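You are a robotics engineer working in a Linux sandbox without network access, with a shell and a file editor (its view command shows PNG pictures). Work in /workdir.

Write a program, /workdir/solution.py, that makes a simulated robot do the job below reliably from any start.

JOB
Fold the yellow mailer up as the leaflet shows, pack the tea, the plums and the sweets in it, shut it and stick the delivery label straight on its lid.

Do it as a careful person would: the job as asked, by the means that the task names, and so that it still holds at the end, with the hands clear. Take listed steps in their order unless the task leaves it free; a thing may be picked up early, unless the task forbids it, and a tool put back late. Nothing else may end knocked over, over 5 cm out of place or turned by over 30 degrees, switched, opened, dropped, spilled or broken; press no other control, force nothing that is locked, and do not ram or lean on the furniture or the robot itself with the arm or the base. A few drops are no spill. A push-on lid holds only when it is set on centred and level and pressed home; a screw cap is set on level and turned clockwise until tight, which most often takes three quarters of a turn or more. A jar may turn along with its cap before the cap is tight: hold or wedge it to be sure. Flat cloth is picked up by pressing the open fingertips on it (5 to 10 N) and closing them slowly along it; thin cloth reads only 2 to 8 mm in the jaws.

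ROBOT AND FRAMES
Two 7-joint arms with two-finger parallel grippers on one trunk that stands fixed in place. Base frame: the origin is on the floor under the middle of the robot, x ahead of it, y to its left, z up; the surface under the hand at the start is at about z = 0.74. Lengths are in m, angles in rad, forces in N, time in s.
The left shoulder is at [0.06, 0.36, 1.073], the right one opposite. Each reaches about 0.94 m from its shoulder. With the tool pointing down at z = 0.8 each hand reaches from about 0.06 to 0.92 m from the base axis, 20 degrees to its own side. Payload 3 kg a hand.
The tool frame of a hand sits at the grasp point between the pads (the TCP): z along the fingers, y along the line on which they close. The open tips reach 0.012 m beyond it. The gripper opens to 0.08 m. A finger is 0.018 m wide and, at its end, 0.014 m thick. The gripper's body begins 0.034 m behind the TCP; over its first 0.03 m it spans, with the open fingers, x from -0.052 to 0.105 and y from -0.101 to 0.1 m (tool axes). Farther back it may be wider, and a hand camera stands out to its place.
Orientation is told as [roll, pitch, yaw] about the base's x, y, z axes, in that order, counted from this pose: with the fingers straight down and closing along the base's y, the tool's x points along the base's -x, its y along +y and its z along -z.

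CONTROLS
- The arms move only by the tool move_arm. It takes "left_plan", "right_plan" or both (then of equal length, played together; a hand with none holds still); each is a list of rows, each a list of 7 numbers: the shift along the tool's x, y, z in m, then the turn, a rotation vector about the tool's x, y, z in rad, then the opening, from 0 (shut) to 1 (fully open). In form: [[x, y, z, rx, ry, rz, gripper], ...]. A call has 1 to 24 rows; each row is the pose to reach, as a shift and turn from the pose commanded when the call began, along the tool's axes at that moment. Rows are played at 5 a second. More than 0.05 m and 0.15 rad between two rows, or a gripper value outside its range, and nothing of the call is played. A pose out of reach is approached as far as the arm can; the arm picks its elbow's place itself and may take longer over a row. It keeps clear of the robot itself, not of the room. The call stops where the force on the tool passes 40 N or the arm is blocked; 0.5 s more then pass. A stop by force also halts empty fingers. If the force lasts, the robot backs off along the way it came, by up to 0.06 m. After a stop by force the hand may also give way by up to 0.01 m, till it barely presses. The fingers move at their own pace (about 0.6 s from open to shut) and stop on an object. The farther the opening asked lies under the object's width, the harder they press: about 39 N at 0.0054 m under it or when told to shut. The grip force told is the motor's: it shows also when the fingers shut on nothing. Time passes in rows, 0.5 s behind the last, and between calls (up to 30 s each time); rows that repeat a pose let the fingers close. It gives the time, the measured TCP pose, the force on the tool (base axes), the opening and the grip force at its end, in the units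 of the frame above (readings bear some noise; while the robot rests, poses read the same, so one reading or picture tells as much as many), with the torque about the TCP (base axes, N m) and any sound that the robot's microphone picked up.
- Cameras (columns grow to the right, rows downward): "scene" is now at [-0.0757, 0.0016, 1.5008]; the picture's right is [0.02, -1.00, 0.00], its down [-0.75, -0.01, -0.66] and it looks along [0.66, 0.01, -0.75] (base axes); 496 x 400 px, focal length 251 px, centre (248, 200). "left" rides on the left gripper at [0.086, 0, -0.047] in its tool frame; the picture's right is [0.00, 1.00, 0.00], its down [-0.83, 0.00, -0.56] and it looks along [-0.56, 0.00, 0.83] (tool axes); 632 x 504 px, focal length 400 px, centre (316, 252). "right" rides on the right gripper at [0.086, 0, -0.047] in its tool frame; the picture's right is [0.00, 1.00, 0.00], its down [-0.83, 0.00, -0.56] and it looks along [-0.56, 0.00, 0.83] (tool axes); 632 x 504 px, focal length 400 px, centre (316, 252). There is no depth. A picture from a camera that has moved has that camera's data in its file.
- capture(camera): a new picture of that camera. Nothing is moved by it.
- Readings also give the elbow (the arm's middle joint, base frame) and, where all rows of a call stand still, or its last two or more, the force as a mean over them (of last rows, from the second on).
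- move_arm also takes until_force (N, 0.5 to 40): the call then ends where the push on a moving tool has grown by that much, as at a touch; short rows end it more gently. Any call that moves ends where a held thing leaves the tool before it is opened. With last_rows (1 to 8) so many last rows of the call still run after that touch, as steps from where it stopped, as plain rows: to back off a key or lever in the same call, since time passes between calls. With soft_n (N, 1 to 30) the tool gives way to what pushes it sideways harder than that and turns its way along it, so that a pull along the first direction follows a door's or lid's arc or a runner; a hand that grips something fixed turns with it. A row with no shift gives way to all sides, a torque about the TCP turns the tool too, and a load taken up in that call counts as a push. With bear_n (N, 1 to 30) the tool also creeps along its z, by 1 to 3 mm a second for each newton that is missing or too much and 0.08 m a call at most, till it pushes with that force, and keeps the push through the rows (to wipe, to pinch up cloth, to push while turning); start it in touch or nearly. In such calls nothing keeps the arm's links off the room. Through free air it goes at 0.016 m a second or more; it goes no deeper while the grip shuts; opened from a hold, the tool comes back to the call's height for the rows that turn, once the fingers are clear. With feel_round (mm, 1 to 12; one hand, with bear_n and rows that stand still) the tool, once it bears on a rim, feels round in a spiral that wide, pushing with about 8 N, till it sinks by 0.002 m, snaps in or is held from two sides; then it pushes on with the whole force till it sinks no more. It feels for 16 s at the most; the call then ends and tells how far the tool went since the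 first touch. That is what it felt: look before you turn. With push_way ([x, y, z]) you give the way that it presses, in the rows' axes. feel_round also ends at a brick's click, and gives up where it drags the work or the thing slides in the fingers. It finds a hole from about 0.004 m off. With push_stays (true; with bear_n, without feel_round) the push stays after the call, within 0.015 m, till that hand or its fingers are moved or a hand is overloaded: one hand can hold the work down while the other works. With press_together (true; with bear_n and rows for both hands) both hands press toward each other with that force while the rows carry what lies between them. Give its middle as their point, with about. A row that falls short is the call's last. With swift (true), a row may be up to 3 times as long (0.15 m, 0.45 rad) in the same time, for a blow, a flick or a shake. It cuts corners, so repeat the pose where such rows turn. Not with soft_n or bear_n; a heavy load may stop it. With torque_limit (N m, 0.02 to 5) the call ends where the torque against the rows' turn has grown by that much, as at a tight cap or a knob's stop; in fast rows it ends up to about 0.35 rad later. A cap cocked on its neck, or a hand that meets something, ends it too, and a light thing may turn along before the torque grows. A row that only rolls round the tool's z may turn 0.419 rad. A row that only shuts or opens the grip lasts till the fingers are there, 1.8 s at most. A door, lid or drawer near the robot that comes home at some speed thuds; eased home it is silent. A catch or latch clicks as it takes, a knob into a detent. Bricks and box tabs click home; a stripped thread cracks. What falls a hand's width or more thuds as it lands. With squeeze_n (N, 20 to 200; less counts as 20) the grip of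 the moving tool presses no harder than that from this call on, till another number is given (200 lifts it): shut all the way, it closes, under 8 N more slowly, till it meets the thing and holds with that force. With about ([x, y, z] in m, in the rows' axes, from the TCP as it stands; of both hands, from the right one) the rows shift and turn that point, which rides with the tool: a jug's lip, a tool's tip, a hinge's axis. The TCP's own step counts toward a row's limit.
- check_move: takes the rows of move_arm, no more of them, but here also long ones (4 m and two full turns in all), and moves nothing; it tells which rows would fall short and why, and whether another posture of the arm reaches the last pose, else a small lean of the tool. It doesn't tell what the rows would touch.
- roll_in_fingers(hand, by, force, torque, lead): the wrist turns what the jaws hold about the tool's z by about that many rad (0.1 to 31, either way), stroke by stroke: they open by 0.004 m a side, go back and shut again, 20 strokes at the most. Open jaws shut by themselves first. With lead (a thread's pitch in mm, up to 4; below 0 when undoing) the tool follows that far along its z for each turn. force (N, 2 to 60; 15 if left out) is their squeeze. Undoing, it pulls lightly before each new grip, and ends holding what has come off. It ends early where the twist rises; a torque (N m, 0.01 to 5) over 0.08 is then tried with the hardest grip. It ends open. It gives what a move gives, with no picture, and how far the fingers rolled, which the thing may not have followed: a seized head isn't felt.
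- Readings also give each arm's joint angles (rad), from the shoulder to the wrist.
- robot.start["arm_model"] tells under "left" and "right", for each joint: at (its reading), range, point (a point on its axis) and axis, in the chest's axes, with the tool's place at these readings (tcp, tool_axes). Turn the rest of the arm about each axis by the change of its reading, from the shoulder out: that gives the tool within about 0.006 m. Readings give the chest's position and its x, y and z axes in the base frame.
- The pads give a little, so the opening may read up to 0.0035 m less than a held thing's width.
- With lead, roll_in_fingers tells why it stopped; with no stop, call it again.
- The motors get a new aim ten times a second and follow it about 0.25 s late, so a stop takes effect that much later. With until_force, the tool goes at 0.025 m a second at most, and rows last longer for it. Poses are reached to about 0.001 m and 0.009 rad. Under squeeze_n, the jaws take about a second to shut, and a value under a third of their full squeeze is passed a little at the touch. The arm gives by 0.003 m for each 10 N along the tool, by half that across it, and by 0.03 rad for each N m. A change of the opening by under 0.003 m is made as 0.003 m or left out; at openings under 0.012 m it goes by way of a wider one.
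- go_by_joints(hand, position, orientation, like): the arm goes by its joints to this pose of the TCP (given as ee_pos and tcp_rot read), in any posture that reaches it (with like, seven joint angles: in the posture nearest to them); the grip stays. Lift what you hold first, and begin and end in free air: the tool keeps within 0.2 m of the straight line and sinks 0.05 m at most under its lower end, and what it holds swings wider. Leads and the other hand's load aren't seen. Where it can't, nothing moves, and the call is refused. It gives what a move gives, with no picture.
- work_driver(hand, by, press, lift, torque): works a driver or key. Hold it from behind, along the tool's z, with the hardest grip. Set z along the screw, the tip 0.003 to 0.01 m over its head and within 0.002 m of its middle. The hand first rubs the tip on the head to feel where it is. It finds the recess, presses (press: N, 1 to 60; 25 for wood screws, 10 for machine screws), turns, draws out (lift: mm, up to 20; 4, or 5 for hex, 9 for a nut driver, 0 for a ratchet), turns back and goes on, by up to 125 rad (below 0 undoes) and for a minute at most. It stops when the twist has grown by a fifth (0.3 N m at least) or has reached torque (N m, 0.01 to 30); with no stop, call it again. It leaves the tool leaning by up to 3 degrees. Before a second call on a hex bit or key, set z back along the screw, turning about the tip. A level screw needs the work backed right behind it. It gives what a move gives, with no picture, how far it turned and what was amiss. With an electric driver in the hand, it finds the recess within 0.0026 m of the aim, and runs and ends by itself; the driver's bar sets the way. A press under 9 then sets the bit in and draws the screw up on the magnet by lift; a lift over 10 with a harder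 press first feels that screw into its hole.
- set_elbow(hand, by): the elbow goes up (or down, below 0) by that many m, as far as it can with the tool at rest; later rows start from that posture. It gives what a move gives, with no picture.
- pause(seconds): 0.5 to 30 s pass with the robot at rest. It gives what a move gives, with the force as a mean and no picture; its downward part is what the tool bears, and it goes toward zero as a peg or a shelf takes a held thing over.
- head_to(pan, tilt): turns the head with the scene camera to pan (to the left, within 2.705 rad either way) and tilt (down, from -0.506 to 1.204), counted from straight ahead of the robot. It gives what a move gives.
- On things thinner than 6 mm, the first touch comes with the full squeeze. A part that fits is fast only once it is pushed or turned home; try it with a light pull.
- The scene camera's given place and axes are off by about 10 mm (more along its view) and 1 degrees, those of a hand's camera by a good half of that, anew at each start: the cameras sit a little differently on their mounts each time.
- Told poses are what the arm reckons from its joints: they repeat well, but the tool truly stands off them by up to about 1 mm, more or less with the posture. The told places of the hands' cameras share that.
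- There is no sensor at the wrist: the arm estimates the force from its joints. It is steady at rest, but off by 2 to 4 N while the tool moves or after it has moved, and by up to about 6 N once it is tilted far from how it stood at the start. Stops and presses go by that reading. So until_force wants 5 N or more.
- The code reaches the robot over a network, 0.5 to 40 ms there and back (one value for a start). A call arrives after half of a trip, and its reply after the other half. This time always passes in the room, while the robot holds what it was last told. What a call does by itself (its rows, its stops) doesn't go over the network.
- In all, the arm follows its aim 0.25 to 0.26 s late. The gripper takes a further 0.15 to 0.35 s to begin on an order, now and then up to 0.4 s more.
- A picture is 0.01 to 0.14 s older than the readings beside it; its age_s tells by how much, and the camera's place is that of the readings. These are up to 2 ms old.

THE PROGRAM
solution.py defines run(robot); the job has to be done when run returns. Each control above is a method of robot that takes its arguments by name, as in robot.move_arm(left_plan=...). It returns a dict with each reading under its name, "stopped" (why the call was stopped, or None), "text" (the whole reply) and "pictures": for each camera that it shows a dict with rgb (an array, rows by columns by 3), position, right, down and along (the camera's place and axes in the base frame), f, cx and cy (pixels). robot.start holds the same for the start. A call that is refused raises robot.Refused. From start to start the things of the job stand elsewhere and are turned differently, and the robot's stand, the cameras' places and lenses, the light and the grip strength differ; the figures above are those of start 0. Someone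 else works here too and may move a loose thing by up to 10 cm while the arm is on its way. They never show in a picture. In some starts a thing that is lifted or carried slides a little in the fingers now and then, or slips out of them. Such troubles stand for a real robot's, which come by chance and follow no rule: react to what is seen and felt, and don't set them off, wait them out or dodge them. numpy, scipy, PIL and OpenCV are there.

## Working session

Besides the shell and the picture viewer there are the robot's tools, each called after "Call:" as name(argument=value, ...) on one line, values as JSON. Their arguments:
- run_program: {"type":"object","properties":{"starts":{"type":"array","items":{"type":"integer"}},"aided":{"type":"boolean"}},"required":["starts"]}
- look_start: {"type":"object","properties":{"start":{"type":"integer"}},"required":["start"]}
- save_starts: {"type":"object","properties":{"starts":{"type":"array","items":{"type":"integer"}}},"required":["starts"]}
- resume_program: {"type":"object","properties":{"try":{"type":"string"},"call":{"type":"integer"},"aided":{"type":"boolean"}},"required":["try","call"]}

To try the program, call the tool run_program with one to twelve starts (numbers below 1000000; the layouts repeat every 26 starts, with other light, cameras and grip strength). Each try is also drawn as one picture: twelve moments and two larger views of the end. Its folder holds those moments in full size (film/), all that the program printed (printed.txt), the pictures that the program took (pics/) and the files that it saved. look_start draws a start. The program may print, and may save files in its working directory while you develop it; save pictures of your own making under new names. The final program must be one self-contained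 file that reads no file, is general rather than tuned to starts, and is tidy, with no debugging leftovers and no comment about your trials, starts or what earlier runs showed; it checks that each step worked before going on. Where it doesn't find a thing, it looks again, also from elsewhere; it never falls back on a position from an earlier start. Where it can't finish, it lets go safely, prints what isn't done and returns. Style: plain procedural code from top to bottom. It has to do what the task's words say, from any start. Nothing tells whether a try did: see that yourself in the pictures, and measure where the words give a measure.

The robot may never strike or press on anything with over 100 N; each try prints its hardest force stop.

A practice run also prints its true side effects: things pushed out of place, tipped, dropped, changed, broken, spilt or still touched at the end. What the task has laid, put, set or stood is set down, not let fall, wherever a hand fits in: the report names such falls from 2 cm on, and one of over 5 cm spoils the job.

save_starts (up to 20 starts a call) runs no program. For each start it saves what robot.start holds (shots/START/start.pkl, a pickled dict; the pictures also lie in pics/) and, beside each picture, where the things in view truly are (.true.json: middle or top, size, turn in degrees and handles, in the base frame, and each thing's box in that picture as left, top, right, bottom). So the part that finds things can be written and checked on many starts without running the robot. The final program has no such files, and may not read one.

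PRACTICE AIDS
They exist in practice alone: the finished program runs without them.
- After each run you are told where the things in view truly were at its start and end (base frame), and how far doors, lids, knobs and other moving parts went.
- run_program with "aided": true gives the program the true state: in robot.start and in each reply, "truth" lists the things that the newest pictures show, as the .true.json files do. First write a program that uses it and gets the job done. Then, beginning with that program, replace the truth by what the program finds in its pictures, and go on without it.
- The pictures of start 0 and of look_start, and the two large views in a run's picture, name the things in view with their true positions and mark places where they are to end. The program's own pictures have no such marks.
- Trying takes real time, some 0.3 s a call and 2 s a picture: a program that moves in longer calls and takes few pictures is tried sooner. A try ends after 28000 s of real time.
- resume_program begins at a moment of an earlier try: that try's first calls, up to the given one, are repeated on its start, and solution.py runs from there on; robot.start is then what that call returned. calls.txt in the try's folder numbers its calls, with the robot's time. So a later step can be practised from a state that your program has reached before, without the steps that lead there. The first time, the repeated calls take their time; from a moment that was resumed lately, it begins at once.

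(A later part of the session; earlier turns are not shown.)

View /workdir/m1.png

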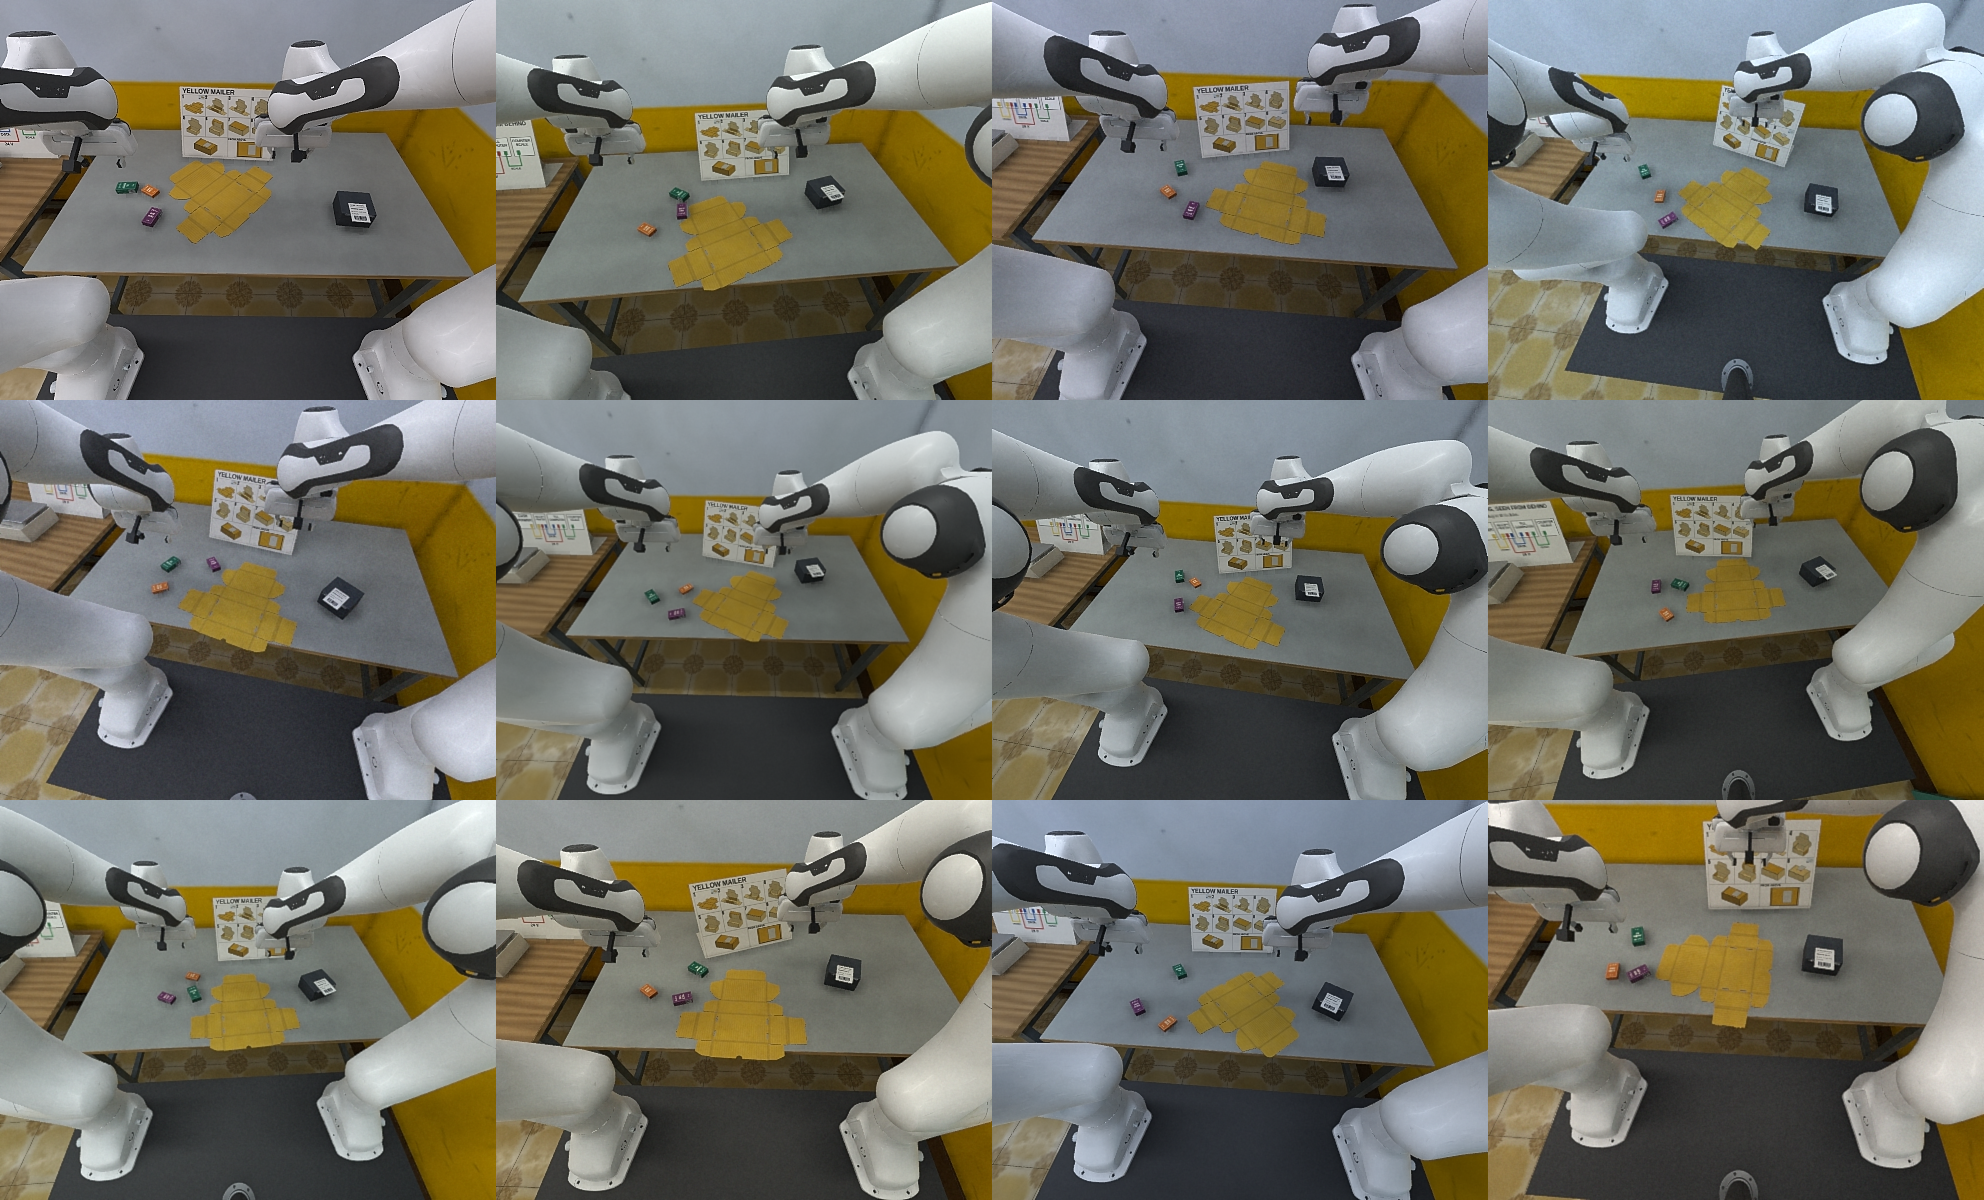

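```bash
cd /workdir; python3 - <<'E'
from PIL import Image
W=Image.new('RGB',(496*4,300*4))
for i in range(14):
    W.paste(Image.open(f'shots/{i+12}/pics/000_scene.png').crop((0,30,496,330)),((i%4)*496,(i//4)*300))
W.save('m1.png')
import json
T={}
for s in [0,1,2,7,9,20,12]:
    T={}
    for c in ['scene','left','right']:
        for t in json.load(open(f'/workdir/shots/{s}/pics/000_{c}.true.json'))['things']:
            T[t['name']]=t
    if s in (7,20,12):
        for n,t in T.items():
            print(s,{k:v for k,v in t.items() if k!='box'})
E
```

```text
7 {'name': 'yellow mailer', 'centre': [0.483, -0.07, 0.741], 'size': [0.196, 0.115, 0.003], 'yaw': -92.0, 'tilt': 0, 'foot_top_z': [0.74, 0.743]}
7 {'name': 'tea', 'centre': [0.6, 0.191, 0.752], 'size': [0.044, 0.078, 0.024], 'yaw': 150.0, 'tilt': 0, 'foot_top_z': [0.74, 0.764]}
7 {'name': 'yellow mailer inside', 'top': [0.487, -0.07, 0.743], 'size': [0.152, 0.088], 'yaw': -92.0}
7 {'name': 'plums', 'centre': [0.604, 0.305, 0.751], 'size': [0.04, 0.072, 0.022], 'yaw': 93.0, 'tilt': 0, 'foot_top_z': [0.74, 0.762]}
7 {'name': 'sweets', 'centre': [0.434, 0.243, 0.749], 'size': [0.04, 0.064, 0.018], 'yaw': 127.0, 'tilt': 0, 'foot_top_z': [0.74, 0.758]}
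7 {'name': 'delivery label', 'centre': [0.54, -0.504, 0.815], 'size': [0.06, 0.08, 0.0], 'yaw': -68.0, 'tilt': 0, 'foot_top_z': [0.815, 0.816]}
7 {'name': 'yellow mailer right lid wing', 'centre': [0.654, -0.186, 0.741], 'handles': [[0.665, -0.208, 0.741]], 'moves': 'turns', 'axis': [-1.0, 0.04, 0.0], 'pivot': [0.652, -0.163, 0.741], 'now': 0.0, 'shut_open': [90.0, 0.0]}
7 {'name': 'yellow mailer right back ear', 'centre': [0.565, -0.193, 0.741], 'handles': [[0.56, -0.213, 0.741]], 'moves': 'turns', 'axis': [-1.0, 0.04, 0.0], 'pivot': [0.568, -0.168, 0.741], 'now': 0.0, 'shut_open': [90.0, 0.0]}
7 {'name': 'yellow mailer lid', 'centre': [0.657, -0.076, 0.741], 'moves': 'turns', 'axis': [-0.04, -1.0, 0.0], 'pivot': [0.601, -0.074, 0.741], 'now': -0.0, 'shut_open': [90.0, 0.0]}
7 {'name': 'yellow mailer back wall', 'centre': [0.571, -0.073, 0.741], 'moves': 'turns', 'axis': [-0.04, -1.0, 0.0], 'pivot': [0.541, -0.072, 0.741], 'now': -0.0, 'shut_open': [90.0, 0.0]}
7 {'name': 'yellow mailer right outer wall', 'centre': [0.478, -0.199, 0.741], 'moves': 'turns', 'axis': [-1.0, 0.04, 0.0], 'pivot': [0.479, -0.168, 0.741], 'now': -0.0, 'shut_open': [90.0, 0.0]}
7 {'name': 'yellow mailer tuck flap', 'centre': [0.74, -0.08, 0.741], 'handles': [[0.759, -0.08, 0.741]], 'moves': 'turns', 'axis': [-0.04, -1.0, 0.0], 'pivot': [0.713, -0.079, 0.741], 'now': -0.0, 'shut_open': [90.0, 0.0]}
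7 {'name': 'yellow mailer right inner wall', 'centre': [0.475, -0.266, 0.741], 'handles': [[0.475, -0.288, 0.741]], 'moves': 'turns', 'axis': [-1.0, 0.04, 0.0], 'pivot': [0.477, -0.236, 0.741], 'now': 0.0, 'shut_open': [90.0, 0.0]}
7 {'name': 'yellow mailer left inner wall', 'centre': [0.491, 0.126, 0.741], 'handles': [[0.492, 0.149, 0.741]], 'moves': 'turns', 'axis': [1.0, -0.04, 0.0], 'pivot': [0.49, 0.096, 0.741], 'now': 0.0, 'shut_open': [90.0, 0.0]}
7 {'name': 'yellow mailer left lid wing', 'centre': [0.662, 0.033, 0.741], 'handles': [[0.675, 0.054, 0.741]], 'moves': 'turns', 'axis': [1.0, -0.04, 0.0], 'pivot': [0.659, 0.011, 0.741], 'now': 0.0, 'shut_open': [90.0, 0.0]}
7 {'name': 'yellow mailer left wall top', 'centre': [0.489, 0.093, 0.741], 'moves': 'turns', 'axis': [1.0, -0.04, 0.0], 'pivot': [0.489, 0.089, 0.741], 'now': 0.0, 'shut_open': [90.0, 0.0]}
20 {'name': 'yellow mailer', 'centre': [0.565, -0.143, 0.741], 'size': [0.196, 0.115, 0.003], 'yaw': 90.0, 'tilt': 0, 'foot_top_z': [0.74, 0.743]}
20 {'name': 'tea', 'centre': [0.772, 0.109, 0.752], 'size': [0.044, 0.078, 0.024], 'yaw': -4.0, 'tilt': 0, 'foot_top_z': [0.74, 0.764]}
20 {'name': 'yellow mailer inside', 'top': [0.561, -0.143, 0.743], 'size': [0.152, 0.088], 'yaw': 90.0}
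20 {'name': 'plums', 'centre': [0.557, 0.331, 0.751], 'size': [0.04, 0.072, 0.022], 'yaw': 87.0, 'tilt': 0, 'foot_top_z': [0.74, 0.762]}
20 {'name': 'sweets', 'centre': [0.522, 0.212, 0.749], 'size': [0.04, 0.064, 0.018], 'yaw': -122.0, 'tilt': 0, 'foot_top_z': [0.74, 0.758]}
20 {'name': 'delivery label', 'centre': [0.531, -0.468, 0.815], 'size': [0.06, 0.08, 0.0], 'yaw': -75.0, 'tilt': 0, 'foot_top_z': [0.815, 0.816]}
20 {'name': 'yellow mailer right inner wall', 'centre': [0.566, 0.053, 0.741], 'handles': [[0.566, 0.075, 0.741]], 'moves': 'turns', 'axis': [1.0, 0.0, 0.0], 'pivot': [0.566, 0.023, 0.741], 'now': 0.0, 'shut_open': [90.0, 0.0]}
20 {'name': 'yellow mailer right wall top', 'centre': [0.566, 0.02, 0.741], 'moves': 'turns', 'axis': [1.0, 0.0, 0.0], 'pivot': [0.566, 0.016, 0.741], 'now': 0.0, 'shut_open': [90.0, 0.0]}
20 {'name': 'yellow mailer right outer wall', 'centre': [0.566, -0.014, 0.741], 'moves': 'turns', 'axis': [1.0, 0.0, 0.0], 'pivot': [0.566, -0.045, 0.741], 'now': -0.0, 'shut_open': [90.0, 0.0]}
20 {'name': 'yellow mailer right back ear', 'centre': [0.479, -0.022, 0.741], 'handles': [[0.483, -0.002, 0.741]], 'moves': 'turns', 'axis': [1.0, 0.0, 0.0], 'pivot': [0.477, -0.048, 0.741], 'now': 0.0, 'shut_open': [90.0, 0.0]}
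20 {'name': 'yellow mailer left outer wall', 'centre': [0.565, -0.272, 0.741], 'moves': 'turns', 'axis': [-1.0, 0.0, 0.0], 'pivot': [0.565, -0.241, 0.741], 'now': -0.0, 'shut_open': [90.0, 0.0]}
20 {'name': 'yellow mailer left wall top', 'centre': [0.565, -0.306, 0.741], 'moves': 'turns', 'axis': [-1.0, 0.0, 0.0], 'pivot': [0.565, -0.302, 0.741], 'now': 0.0, 'shut_open': [90.0, 0.0]}
20 {'name': 'yellow mailer left back ear', 'centre': [0.478, -0.263, 0.741], 'handles': [[0.482, -0.283, 0.741]], 'moves': 'turns', 'axis': [-1.0, 0.0, 0.0], 'pivot': [0.476, -0.238, 0.741], 'now': 0.0, 'shut_open': [90.0, 0.0]}
20 {'name': 'yellow mailer left inner wall', 'centre': [0.564, -0.339, 0.741], 'handles': [[0.564, -0.361, 0.741]], 'moves': 'turns', 'axis': [-1.0, 0.0, 0.0], 'pivot': [0.565, -0.309, 0.741], 'now': 0.0, 'shut_open': [90.0, 0.0]}
20 {'name': 'label feeder', 'centre': [0.572, -0.457, 0.777], 'size': [0.12, 0.118, 0.075], 'yaw': -75.0, 'tilt': 0, 'foot_top_z': [0.74, 0.815]}
20 {'name': 'yellow mailer left front ear', 'centre': [0.651, -0.264, 0.741], 'handles': [[0.647, -0.284, 0.741]], 'moves': 'turns', 'axis': [-1.0, 0.0, 0.0], 'pivot': [0.654, -0.238, 0.741], 'now': -0.0, 'shut_open': [90.0, 0.0]}
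12 {'name': 'yellow mailer', 'centre': [0.612, -0.054, 0.741], 'size': [0.196, 0.115, 0.003], 'yaw': 80.0, 'tilt': 0, 'foot_top_z': [0.74, 0.743]}
12 {'name': 'tea', 'centre': [0.471, 0.28, 0.752], 'size': [0.044, 0.078, 0.024], 'yaw': -9.0, 'tilt': 0, 'foot_top_z': [0.74, 0.764]}
12 {'name': 'yellow mailer inside', 'top': [0.608, -0.054, 0.743], 'size': [0.152, 0.088], 'yaw': 80.0}
12 {'name': 'plums', 'centre': [0.495, 0.19, 0.751], 'size': [0.04, 0.072, 0.022], 'yaw': 83.0, 'tilt': 0, 'foot_top_z': [0.74, 0.762]}
12 {'name': 'sweets', 'centre': [0.594, 0.286, 0.749], 'size': [0.04, 0.064, 0.018], 'yaw': -129.0, 'tilt': 0, 'foot_top_z': [0.74, 0.758]}
12 {'name': 'delivery label', 'centre': [0.646, -0.343, 0.815], 'size': [0.06, 0.08, 0.0], 'yaw': -112.0, 'tilt': 0, 'foot_top_z': [0.815, 0.816]}
12 {'name': 'label feeder', 'centre': [0.686, -0.359, 0.777], 'size': [0.12, 0.118, 0.075], 'yaw': -112.0, 'tilt': 0, 'foot_top_z': [0.74, 0.815]}
12 {'name': 'yellow mailer left inner wall', 'centre': [0.577, -0.248, 0.741], 'handles': [[0.573, -0.269, 0.741]], 'moves': 'turns', 'axis': [-0.98, 0.18, 0.0], 'pivot': [0.583, -0.218, 0.741], 'now': 0.0, 'shut_open': [90.0, 0.0]}
12 {'name': 'yellow mailer left wall top', 'centre': [0.583, -0.215, 0.741], 'moves': 'turns', 'axis': [-0.98, 0.18, 0.0], 'pivot': [0.584, -0.211, 0.741], 'now': 0.0, 'shut_open': [90.0, 0.0]}
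12 {'name': 'yellow mailer left front ear', 'centre': [0.676, -0.188, 0.741], 'handles': [[0.669, -0.207, 0.741]], 'moves': 'turns', 'axis': [-0.98, 0.18, 0.0], 'pivot': [0.683, -0.164, 0.741], 'now': -0.0, 'shut_open': [90.0, 0.0]}
12 {'name': 'yellow mailer left outer wall', 'centre': [0.589, -0.181, 0.741], 'moves': 'turns', 'axis': [-0.98, 0.18, 0.0], 'pivot': [0.595, -0.151, 0.741], 'now': -0.0, 'shut_open': [90.0, 0.0]}
12 {'name': 'yellow mailer right inner wall', 'centre': [0.647, 0.139, 0.741], 'handles': [[0.651, 0.16, 0.741]], 'moves': 'turns', 'axis': [0.98, -0.18, 0.0], 'pivot': [0.642, 0.109, 0.741], 'now': 0.0, 'shut_open': [90.0, 0.0]}
12 {'name': 'yellow mailer right back ear', 'centre': [0.548, 0.079, 0.741], 'handles': [[0.556, 0.098, 0.741]], 'moves': 'turns', 'axis': [0.98, -0.18, 0.0], 'pivot': [0.542, 0.055, 0.741], 'now': 0.0, 'shut_open': [90.0, 0.0]}
12 {'name': 'yellow mailer right wall top', 'centre': [0.641, 0.106, 0.741], 'moves': 'turns', 'axis': [0.98, -0.18, 0.0], 'pivot': [0.64, 0.102, 0.741], 'now': 0.0, 'shut_open': [90.0, 0.0]}
12 {'name': 'yellow mailer right lid wing', 'centre': [0.459, 0.084, 0.741], 'handles': [[0.451, 0.108, 0.741]], 'moves': 'turns', 'axis': [0.98, -0.18, 0.0], 'pivot': [0.458, 0.062, 0.741], 'now': 0.0, 'shut_open': [90.0, 0.0]}
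12 {'name': 'yellow mailer left back ear', 'centre': [0.505, -0.158, 0.741], 'handles': [[0.506, -0.178, 0.741]], 'moves': 'turns', 'axis': [-0.98, 0.18, 0.0], 'pivot': [0.508, -0.132, 0.741], 'now': 0.0, 'shut_open': [90.0, 0.0]}
```

View /workdir/m1.png

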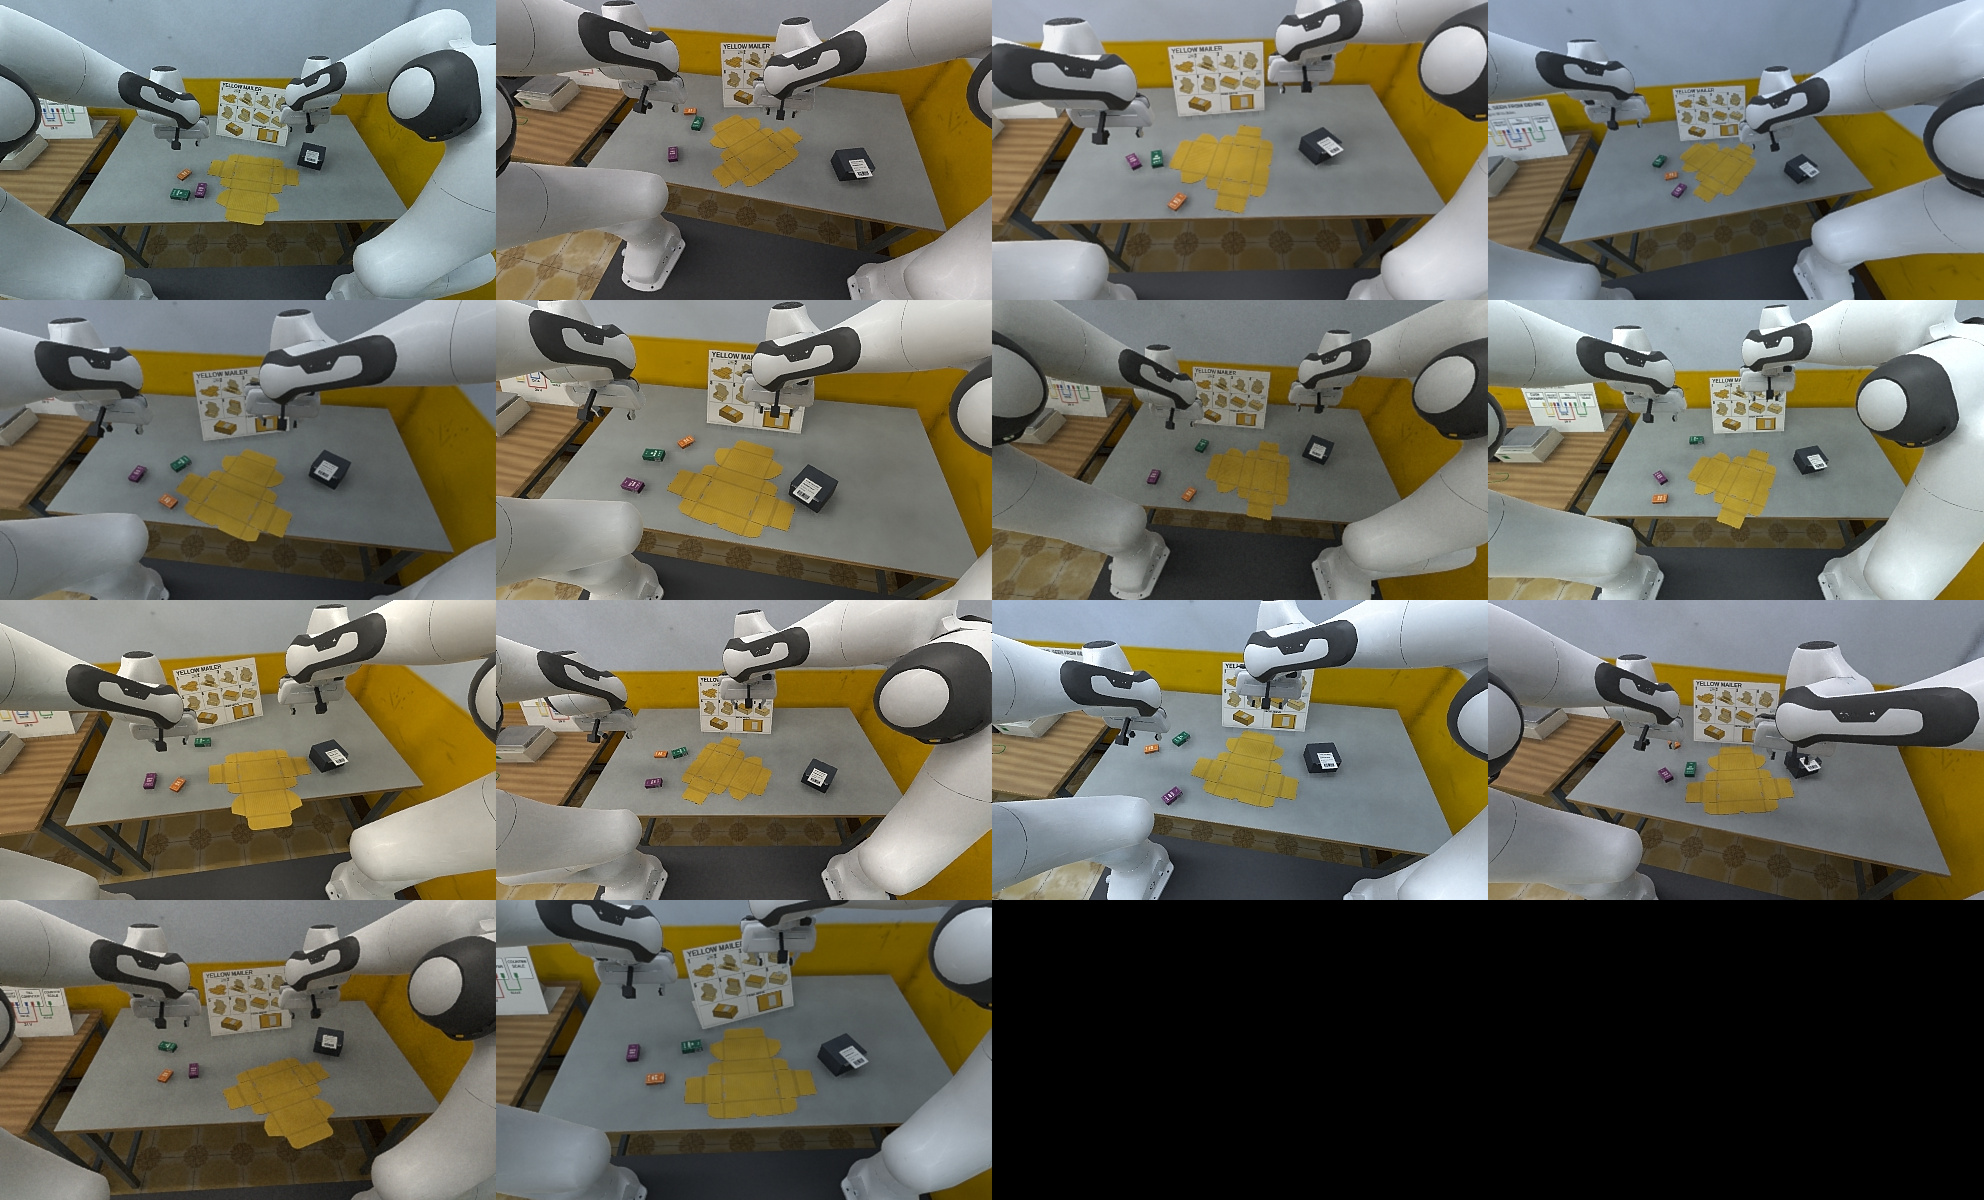

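```bash
mkdir -p /workdir/dev && cd /workdir && cat > dev/lib0.py <<'E'
import numpy as np, cv2, time
from scipy.spatial.transform import Rotation as Rot
R0=np.diag([-1.,1.,-1.])
S={}
def rpy2R(r): return Rot.from_euler('xyz',r).as_matrix()@R0
def R2rpy(R): return Rot.from_matrix(R@R0.T).as_euler('xyz')
def unit(v): v=np.array(v,float); return v/np.linalg.norm(v)
def init(robot):
    S['robot']=robot; S['r']=robot.start; S['g']={'left':1.,'right':1.}
def pose(h):
    r=S['r']; return np.array(r[h+'_ee_pos']),rpy2R(r[h+'_tcp_rot'])
def move(h,p,R,g=None,step=0.045,rstep=0.14,**kw):
    if g is not None: S['g'][h]=g
    for it in range(10):
        p0,Ra=pose(h)
        d=Ra.T@(np.array(p)-p0); rv=Rot.from_matrix(Ra.T@R).as_rotvec()
        n=int(max(1,np.ceil(np.linalg.norm(d)/step),np.ceil(np.linalg.norm(rv)/rstep)))
        rows=[list(d*i/n)+list(rv*i/n)+[S['g'][h]] for i in range(1,min(n,24)+1)]
        r=S['robot'].move_arm(**{h+'_plan':rows},**kw); S['r']=r
        if r['stopped']: print('stopped',r['stopped']); return r
        if n<=24: return r
def cam_pose(c,look,up):
    along=unit(np.array(look)-c); down=-(np.array(up)-along*(along@np.array(up))); down=unit(down); right=np.cross(down,along)
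    Ct=np.array([[0,1,0],[-0.8263,0,-0.5632],[-0.5632,0,0.8263]]).T
    R=np.array([right,down,along]).T@Ct.T
    return c-R@np.array([0.086,0,-0.047]),R
E
cat dev/lib0.py > solution.py; cat >> solution.py <<'E'
def run(robot):
    init(robot)
    print([k for k in robot.start.keys()])
    print([a for a in dir(robot) if not a.startswith('_')])
    c=np.array([0.919,0.063,0.873]); yaw=np.radians(-75)
    ax=np.array([np.cos(yaw),np.sin(yaw),0]); n=np.array([np.sin(yaw),-np.cos(yaw),0])
    print(ax,n)
    nn=unit(n*0.8+np.array([0,0,0.6])); up=unit(-n*0.6+np.array([0,0,0.8]))
    for (a,b,d) in [(0,0,0.33),(0.11,0.06,0.2),(0.0,0.06,0.2),(-0.11,0.06,0.2),(-0.11,-0.04,0.2),(0,-0.04,0.2),(0.11,-0.04,0.2)]:
        t=c+ax*a+up*b
        p,R=cam_pose(t+nn*d,t,-up)
        r=move('right',p,R)
        print(p,R2rpy(R),r['right_ee_pos'], list(r['pictures'].keys()) if 'pictures' in r else None)
        r=robot.capture(camera='right')
        print(r['text'][:200]); 
    print(S['r']['text'])
E
```

```text
(no output)
```

Call:
run_program(starts=[6], aided=true)

```text
start 6: the program ran to its end; ended at 8 s after 14 calls; force stops 0; side effects: none; picture: runs/003_start6/film.png
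truly, at the start (base frame, m): yellow mailer middle [0.479, 0.103, 0.741], turned -109.0 degrees; tea middle [0.709, 0.447, 0.752], turned 112.0 degrees; yellow mailer inside top [0.483, 0.102, 0.743], turned -109.0 degrees; plums middle [0.511, 0.381, 0.751], turned 112.0 degrees; sweets middle [0.675, 0.349, 0.749], turned -43.0 degrees; delivery label middle [0.64, -0.239, 0.815], turned -89.0 degrees; yellow mailer right lid wing middle [0.609, -0.058, 0.741], turned to 0.0 degrees (shut 90.0, open 0.0); yellow mailer lid middle [0.644, 0.046, 0.741], turned to -0.0 degrees (shut 90.0, open 0.0); yellow mailer tuck flap middle [0.722, 0.019, 0.741], turned to -0.0 degrees (shut 90.0, open 0.0); yellow mailer right back ear middle [0.522, -0.039, 0.741], turned to 0.0 degrees (shut 90.0, open 0.0); yellow mailer back wall middle [0.563, 0.074, 0.741], turned to -0.0 degrees (shut 90.0, open 0.0); label feeder middle [0.683, -0.239, 0.777], turned -89.0 degrees; yellow mailer left inner wall middle [0.544, 0.289, 0.741], turned to 0.0 degrees (shut 90.0, open 0.0); yellow mailer left lid wing middle [0.681, 0.149, 0.741], turned to 0.0 degrees (shut 90.0, open 0.0); leaflet middle [0.919, 0.063, 0.873], turned -75.0 degrees; yellow mailer right outer wall middle [0.437, -0.019, 0.741], turned to -0.0 degrees (shut 90.0, open 0.0)
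truly, at the end (base frame, m): yellow mailer middle [0.479, 0.103, 0.741], turned -109.0 degrees; tea middle [0.709, 0.447, 0.752], turned 112.0 degrees; yellow mailer inside top [0.483, 0.102, 0.743], turned -109.0 degrees; plums middle [0.511, 0.381, 0.751], turned 112.0 degrees; sweets middle [0.675, 0.349, 0.749], turned -43.0 degrees; delivery label middle [0.64, -0.239, 0.815], turned -89.0 degrees; leaflet middle [0.919, 0.063, 0.873], turned -75.0 degrees; yellow mailer tuck flap middle [0.722, 0.019, 0.741], turned to -0.0 degrees (shut 90.0, open 0.0); label feeder middle [0.683, -0.239, 0.777], turned -89.0 degrees; yellow mailer lid middle [0.644, 0.046, 0.741], turned to -0.0 degrees (shut 90.0, open 0.0); yellow mailer right lid wing middle [0.609, -0.058, 0.741], turned to 0.0 degrees (shut 90.0, open 0.0); yellow mailer left lid wing middle [0.681, 0.149, 0.741], turned to 0.0 degrees (shut 90.0, open 0.0); yellow mailer left inner wall middle [0.544, 0.289, 0.741], turned to 0.0 degrees (shut 90.0, open 0.0); yellow mailer left wall top middle [0.533, 0.257, 0.741], turned to 0.0 degrees (shut 90.0, open 0.0); yellow mailer left front ear middle [0.437, 0.245, 0.741], turned to -0.0 degrees (shut 90.0, open 0.0); yellow mailer left outer wall middle [0.522, 0.225, 0.741], turned to -0.0 degrees (shut 90.0, open 0.0)
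truly, parts that move: yellow mailer right lid wing turns from 90 (shut) to 0 (open) degrees: 0 at the start, 0 to 0 on the way, 0 at the end; yellow mailer lid turns from 90 (shut) to 0 (open) degrees: -0 at the start, -0 to -0 on the way, -0 at the end; yellow mailer tuck flap turns from 90 (shut) to 0 (open) degrees: -0 at the start, -0 to -0 on the way, -0 at the end; yellow mailer right back ear turns from 90 (shut) to 0 (open) degrees: 0 at the start, 0 to 0 on the way, 0 at the end; yellow mailer back wall turns from 90 (shut) to 0 (open) degrees: -0 at the start, -0 to -0 on the way, -0 at the end; yellow mailer left inner wall turns from 90 (shut) to 0 (open) degrees: 0 at the start, 0 to 0 on the way, 0 at the end; yellow mailer left lid wing turns from 90 (shut) to 0 (open) degrees: 0 at the start, 0 to 0 on the way, 0 at the end; yellow mailer right outer wall turns from 90 (shut) to 0 (open) degrees: -0 at the start, -0 to -0 on the way, -0 at the end
['stopped', 'text', 't', 'left_ee_pos', 'left_tcp_rot', 'left_force', 'left_moment', 'left_opening', 'left_grip_force', 'left_joint angles', 'left_elbow', 'right_ee_pos', 'right_tcp_rot', 'right_force', 'right_moment', 'right_opening', 'right_grip_force', 'right_joint angles', 'right_elbow', 'chest position', 'chest axes', 'head pan, tilt', 'truth', 'pictures', 'arm_model']
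['Refused', 'start']
[ 0.25881905 -0.96592583  0.        ] [-0.96592583 -0.25881905  0.        ]
[0.75727685 0.01966641 1.05431034] [ 2.77555756e-17 -3.29030306e-01  2.61799388e-01] [0.7568, 0.0193, 1.0546] []
taken
[ 0.92097657 -0.05035076  1.02431034] [-2.77555756e-17 -3.29030306e-01  2.61799388e-01] [0.8455, -0.0188, 1.0385] []
taken
[0.89250647 0.05590108 1.02431034] [ 1.38777878e-16 -3.29030306e-01  2.61799388e-01] [0.8455, -0.018, 1.0378] []
taken
[0.86403638 0.16215292 1.02431034] [ 1.38777878e-16 -3.29030306e-01  2.61799388e-01] [0.8441, -0.0154, 1.0373] []
taken
[0.80608083 0.14662378 0.94431034] [-2.77555756e-17 -3.29030306e-01  2.61799388e-01] [0.8362, 0.0083, 1.0227] []
taken
[0.83455092 0.04037194 0.94431034] [-2.77555756e-17 -3.29030306e-01  2.61799388e-01] [0.8335, 0.031, 0.9636] []
taken
[ 0.86302102 -0.0658799   0.94431034] [-1.38777878e-16 -3.29030306e-01  2.61799388e-01] [0.8635, -0.0642, 0.9447] []
taken
t: 7.9
left_ee_pos: [0.4828, 0.4353, 1.0648]
left_tcp_rot: [0.0, 0.0, 0.0]
left_force: [-0.1, 0.9, -0.1]
left_moment: [0.02, 0.1, 0.03]
left_opening: 0.08
left_grip_force: 0.1
left_joint angles: [-0.225, -0.349, 0.045, 2.459, 0.019, 1.033, -0.192]
left_elbow: [0.031, 0.3491, 1.3979]
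right_ee_pos: [0.8635, -0.0642, 0.9447]
right_tcp_rot: [0.0, -0.329, 0.265]
right_force: [0.7, 2.2, -1.7]
right_moment: [-0.19, -0.05, -0.15]
right_opening: 0.08
right_grip_force: 0.1
right_joint angles: [0.387, 1.061, -0.063, 0.831, 0.03, 0.923, 0.086]
right_elbow: [0.355, -0.2449, 1.1551]
right joints allow a turn about the tool's z of: [2.094, -3.84]
chest position: [-0.0001, 0.0, 1.0731]
chest axes: [[1.0, 0.0, 0.0], [0.0, 1.0, 0.0], [0.0, 0.0, 1.0]]
head pan, tilt: [0.143, 0.86]
```

```bash
cd /workdir; ls -R runs/003_start6; cat runs/003_start6/calls.txt
```

```text
runs/003_start6:
calls.txt
film
film.png
pics
printed.txt
solution.py

runs/003_start6/film:
00_0s.png
01_0s.png
02_0s.png
03_6s.png
04_6s.png
05_6s.png
06_6s.png
07_6s.png
08_6s.png
09_8s.png
10_8s.png
11_8s.png

runs/003_start6/pics:
000_left.json
000_left.png
000_right.json
000_right.png
000_scene.json
000_scene.png
002_right.json
002_right.png
004_right.json
004_right.png
006_right.json
006_right.png
008_right.json
008_right.png
010_right.json
010_right.png
013_right.json
013_right.png
015_right.json
015_right.png
1 1.3 s move_arm
2 1.3 s capture
3 2.6 s move_arm
4 2.6 s capture
5 3.3 s move_arm
6 3.3 s capture
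7 4.1 s move_arm
8 4.1 s capture
9 5.0 s move_arm
10 5.0 s capture
11 6.0 s move_arm
12 6.0 s capture
13 7.9 s move_arm
14 7.9 s capture
```

View /workdir/runs/003_start6/film.png

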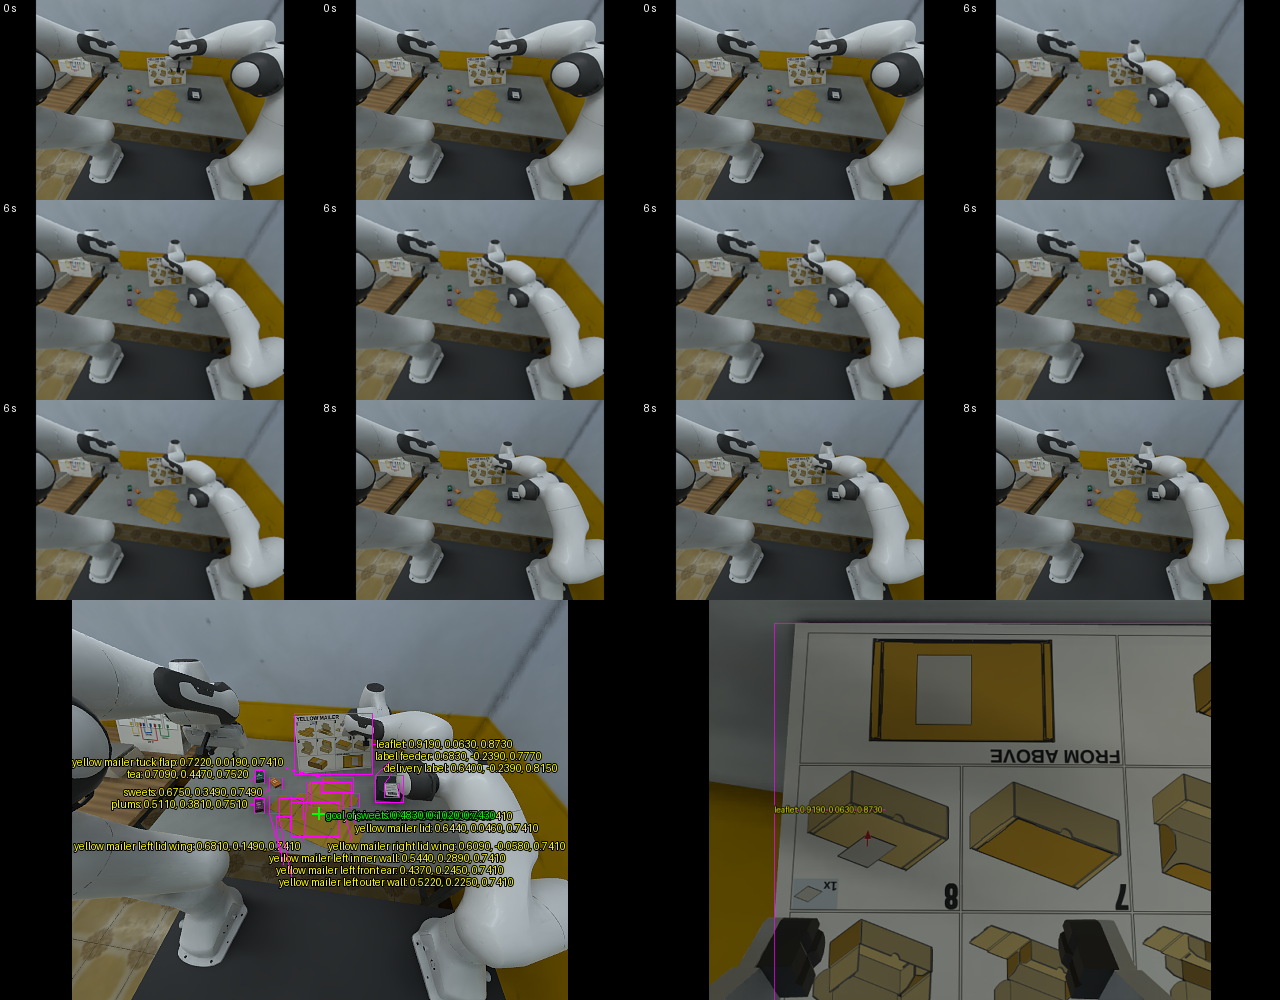

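```bash
cd /workdir; python3 - <<'E'
from PIL import Image, ImageOps
fs=['002','004','013','015']
W=Image.new('RGB',(632*2,504*2))
for i,f in enumerate(fs):
    W.paste(ImageOps.autocontrast(Image.open(f'runs/003_start6/pics/{f}_right.png').convert('RGB').rotate(180)),((i%2)*632,(i//2)*504))
W=W.resize((int(632*3),int(504*3)),Image.LANCZOS)
W.save('m1.png')
E
```

```text
(no output)
```

View /workdir/m1.png

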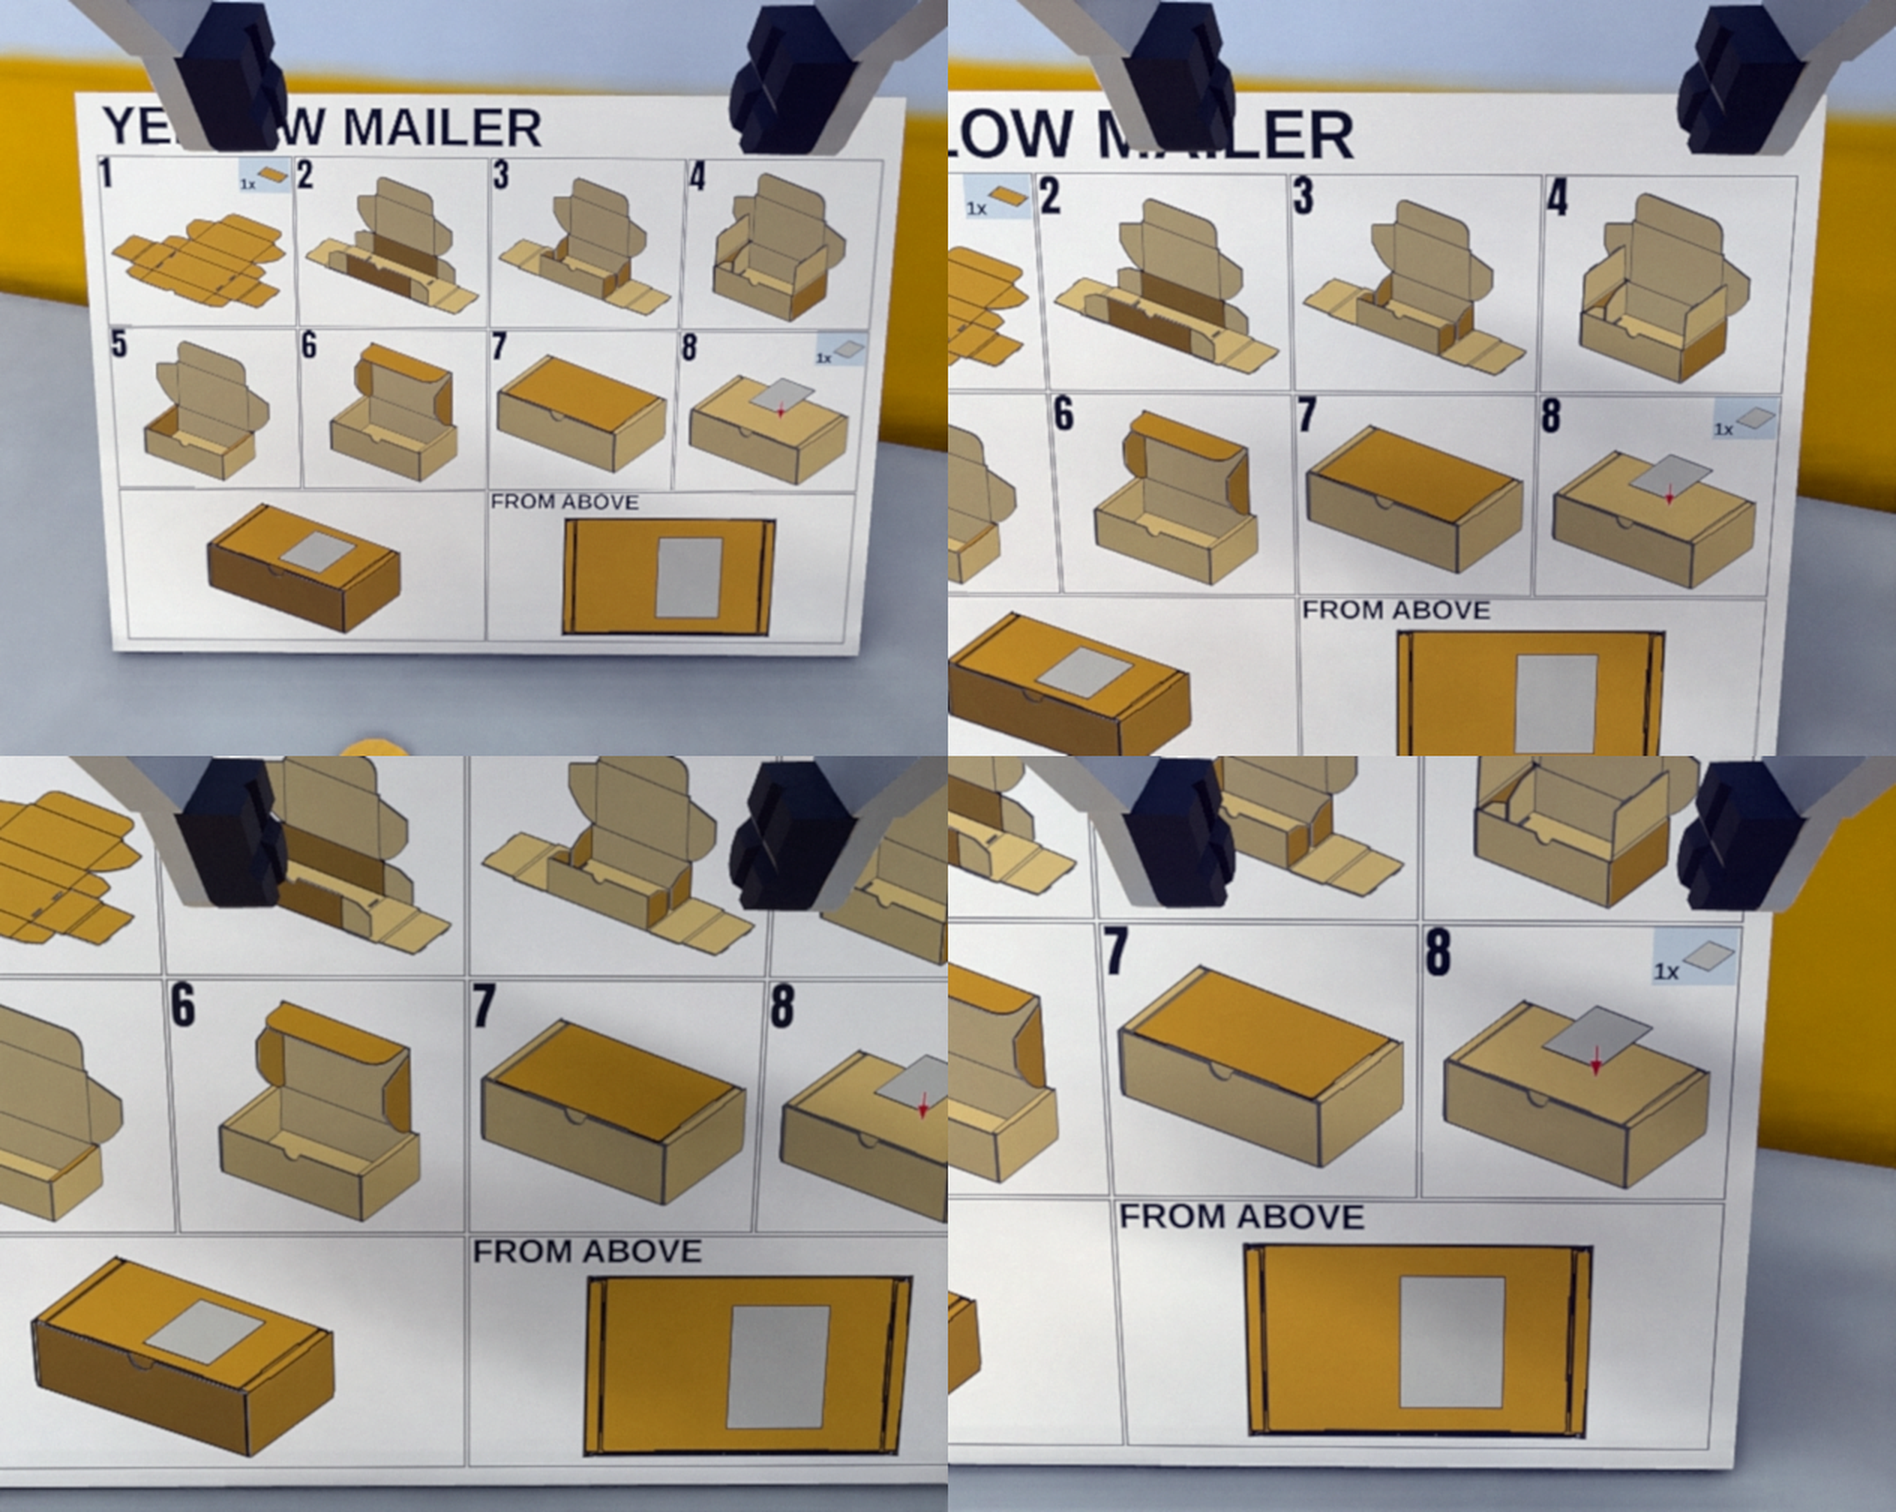

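```bash
cd /workdir; cat dev/lib0.py > solution.py; cat >> solution.py <<'E'
def run(robot):
    init(robot)
    for t in robot.start['truth']: print(t)
    c=np.array([0.483,-0.07,0.743])
    for (dx,dy,d) in [(0.08,0,0.45),(0.0,-0.12,0.22),(0.0,0.12,0.22),(0.17,-0.05,0.22),(0.17,0.05,0.22),(-0.06,0,0.22)]:
        t=c+np.array([dx,dy,0])
        p,R=cam_pose(t+np.array([0,0,d]),t,[-1,0,0])
        r=move('right',p,R)
        print(p,R2rpy(R),r['right_ee_pos'])
        r=robot.capture(camera='right')
    # feeder
    f=np.array([0.56,-0.49,0.80])
    move('right',[0.45,-0.4,1.0],rpy2R([0,0,0]))
    for off in [(0.0,0.0,0.2),(-0.15,-0.05,0.12),(-0.1,0.12,0.1)]:
        p,R=cam_pose(f+np.array(off),f,[-1,0,0] if off[2]>0.19 else [0,0,-1])
        r=move('right',p,R); print(p,R2rpy(R),r['right_ee_pos'])
        r=robot.capture(camera='right')
    # look at the left gripper
    move('right',[0.45,-0.3,1.05],rpy2R([0,0,0]))
    g=np.array([0.5,0.1,1.0])
    move('left',g,rpy2R([0,0,0]))
    p,R=cam_pose(g+np.array([0,-0.32,0.03]),g+np.array([0,0,0.03]),[0,0,-1])
    r=move('right',p,R); print(p,R2rpy(R),r['right_ee_pos'],r['right_tcp_rot'])
    robot.capture(camera='right')
    move('left',g,rpy2R([0,0,np.pi/2]))
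    robot.capture(camera='right')
    move('left',g,rpy2R([0,0,np.pi/2]),g=0)
    S['r']=robot.pause(seconds=1)
    robot.capture(camera='right')
    move('left',g+np.array([0,-0.17,0.03]),rpy2R([0,0,np.pi/2]),g=0)
    robot.capture(camera='right')
    move('left',g+np.array([0,-0.17,0.03]),rpy2R([0,0,np.pi/2]),g=0.4)
    S['r']=robot.pause(seconds=1)
    robot.capture(camera='right')
    print(S['r']['text'])
E
```

```text
(no output)
```

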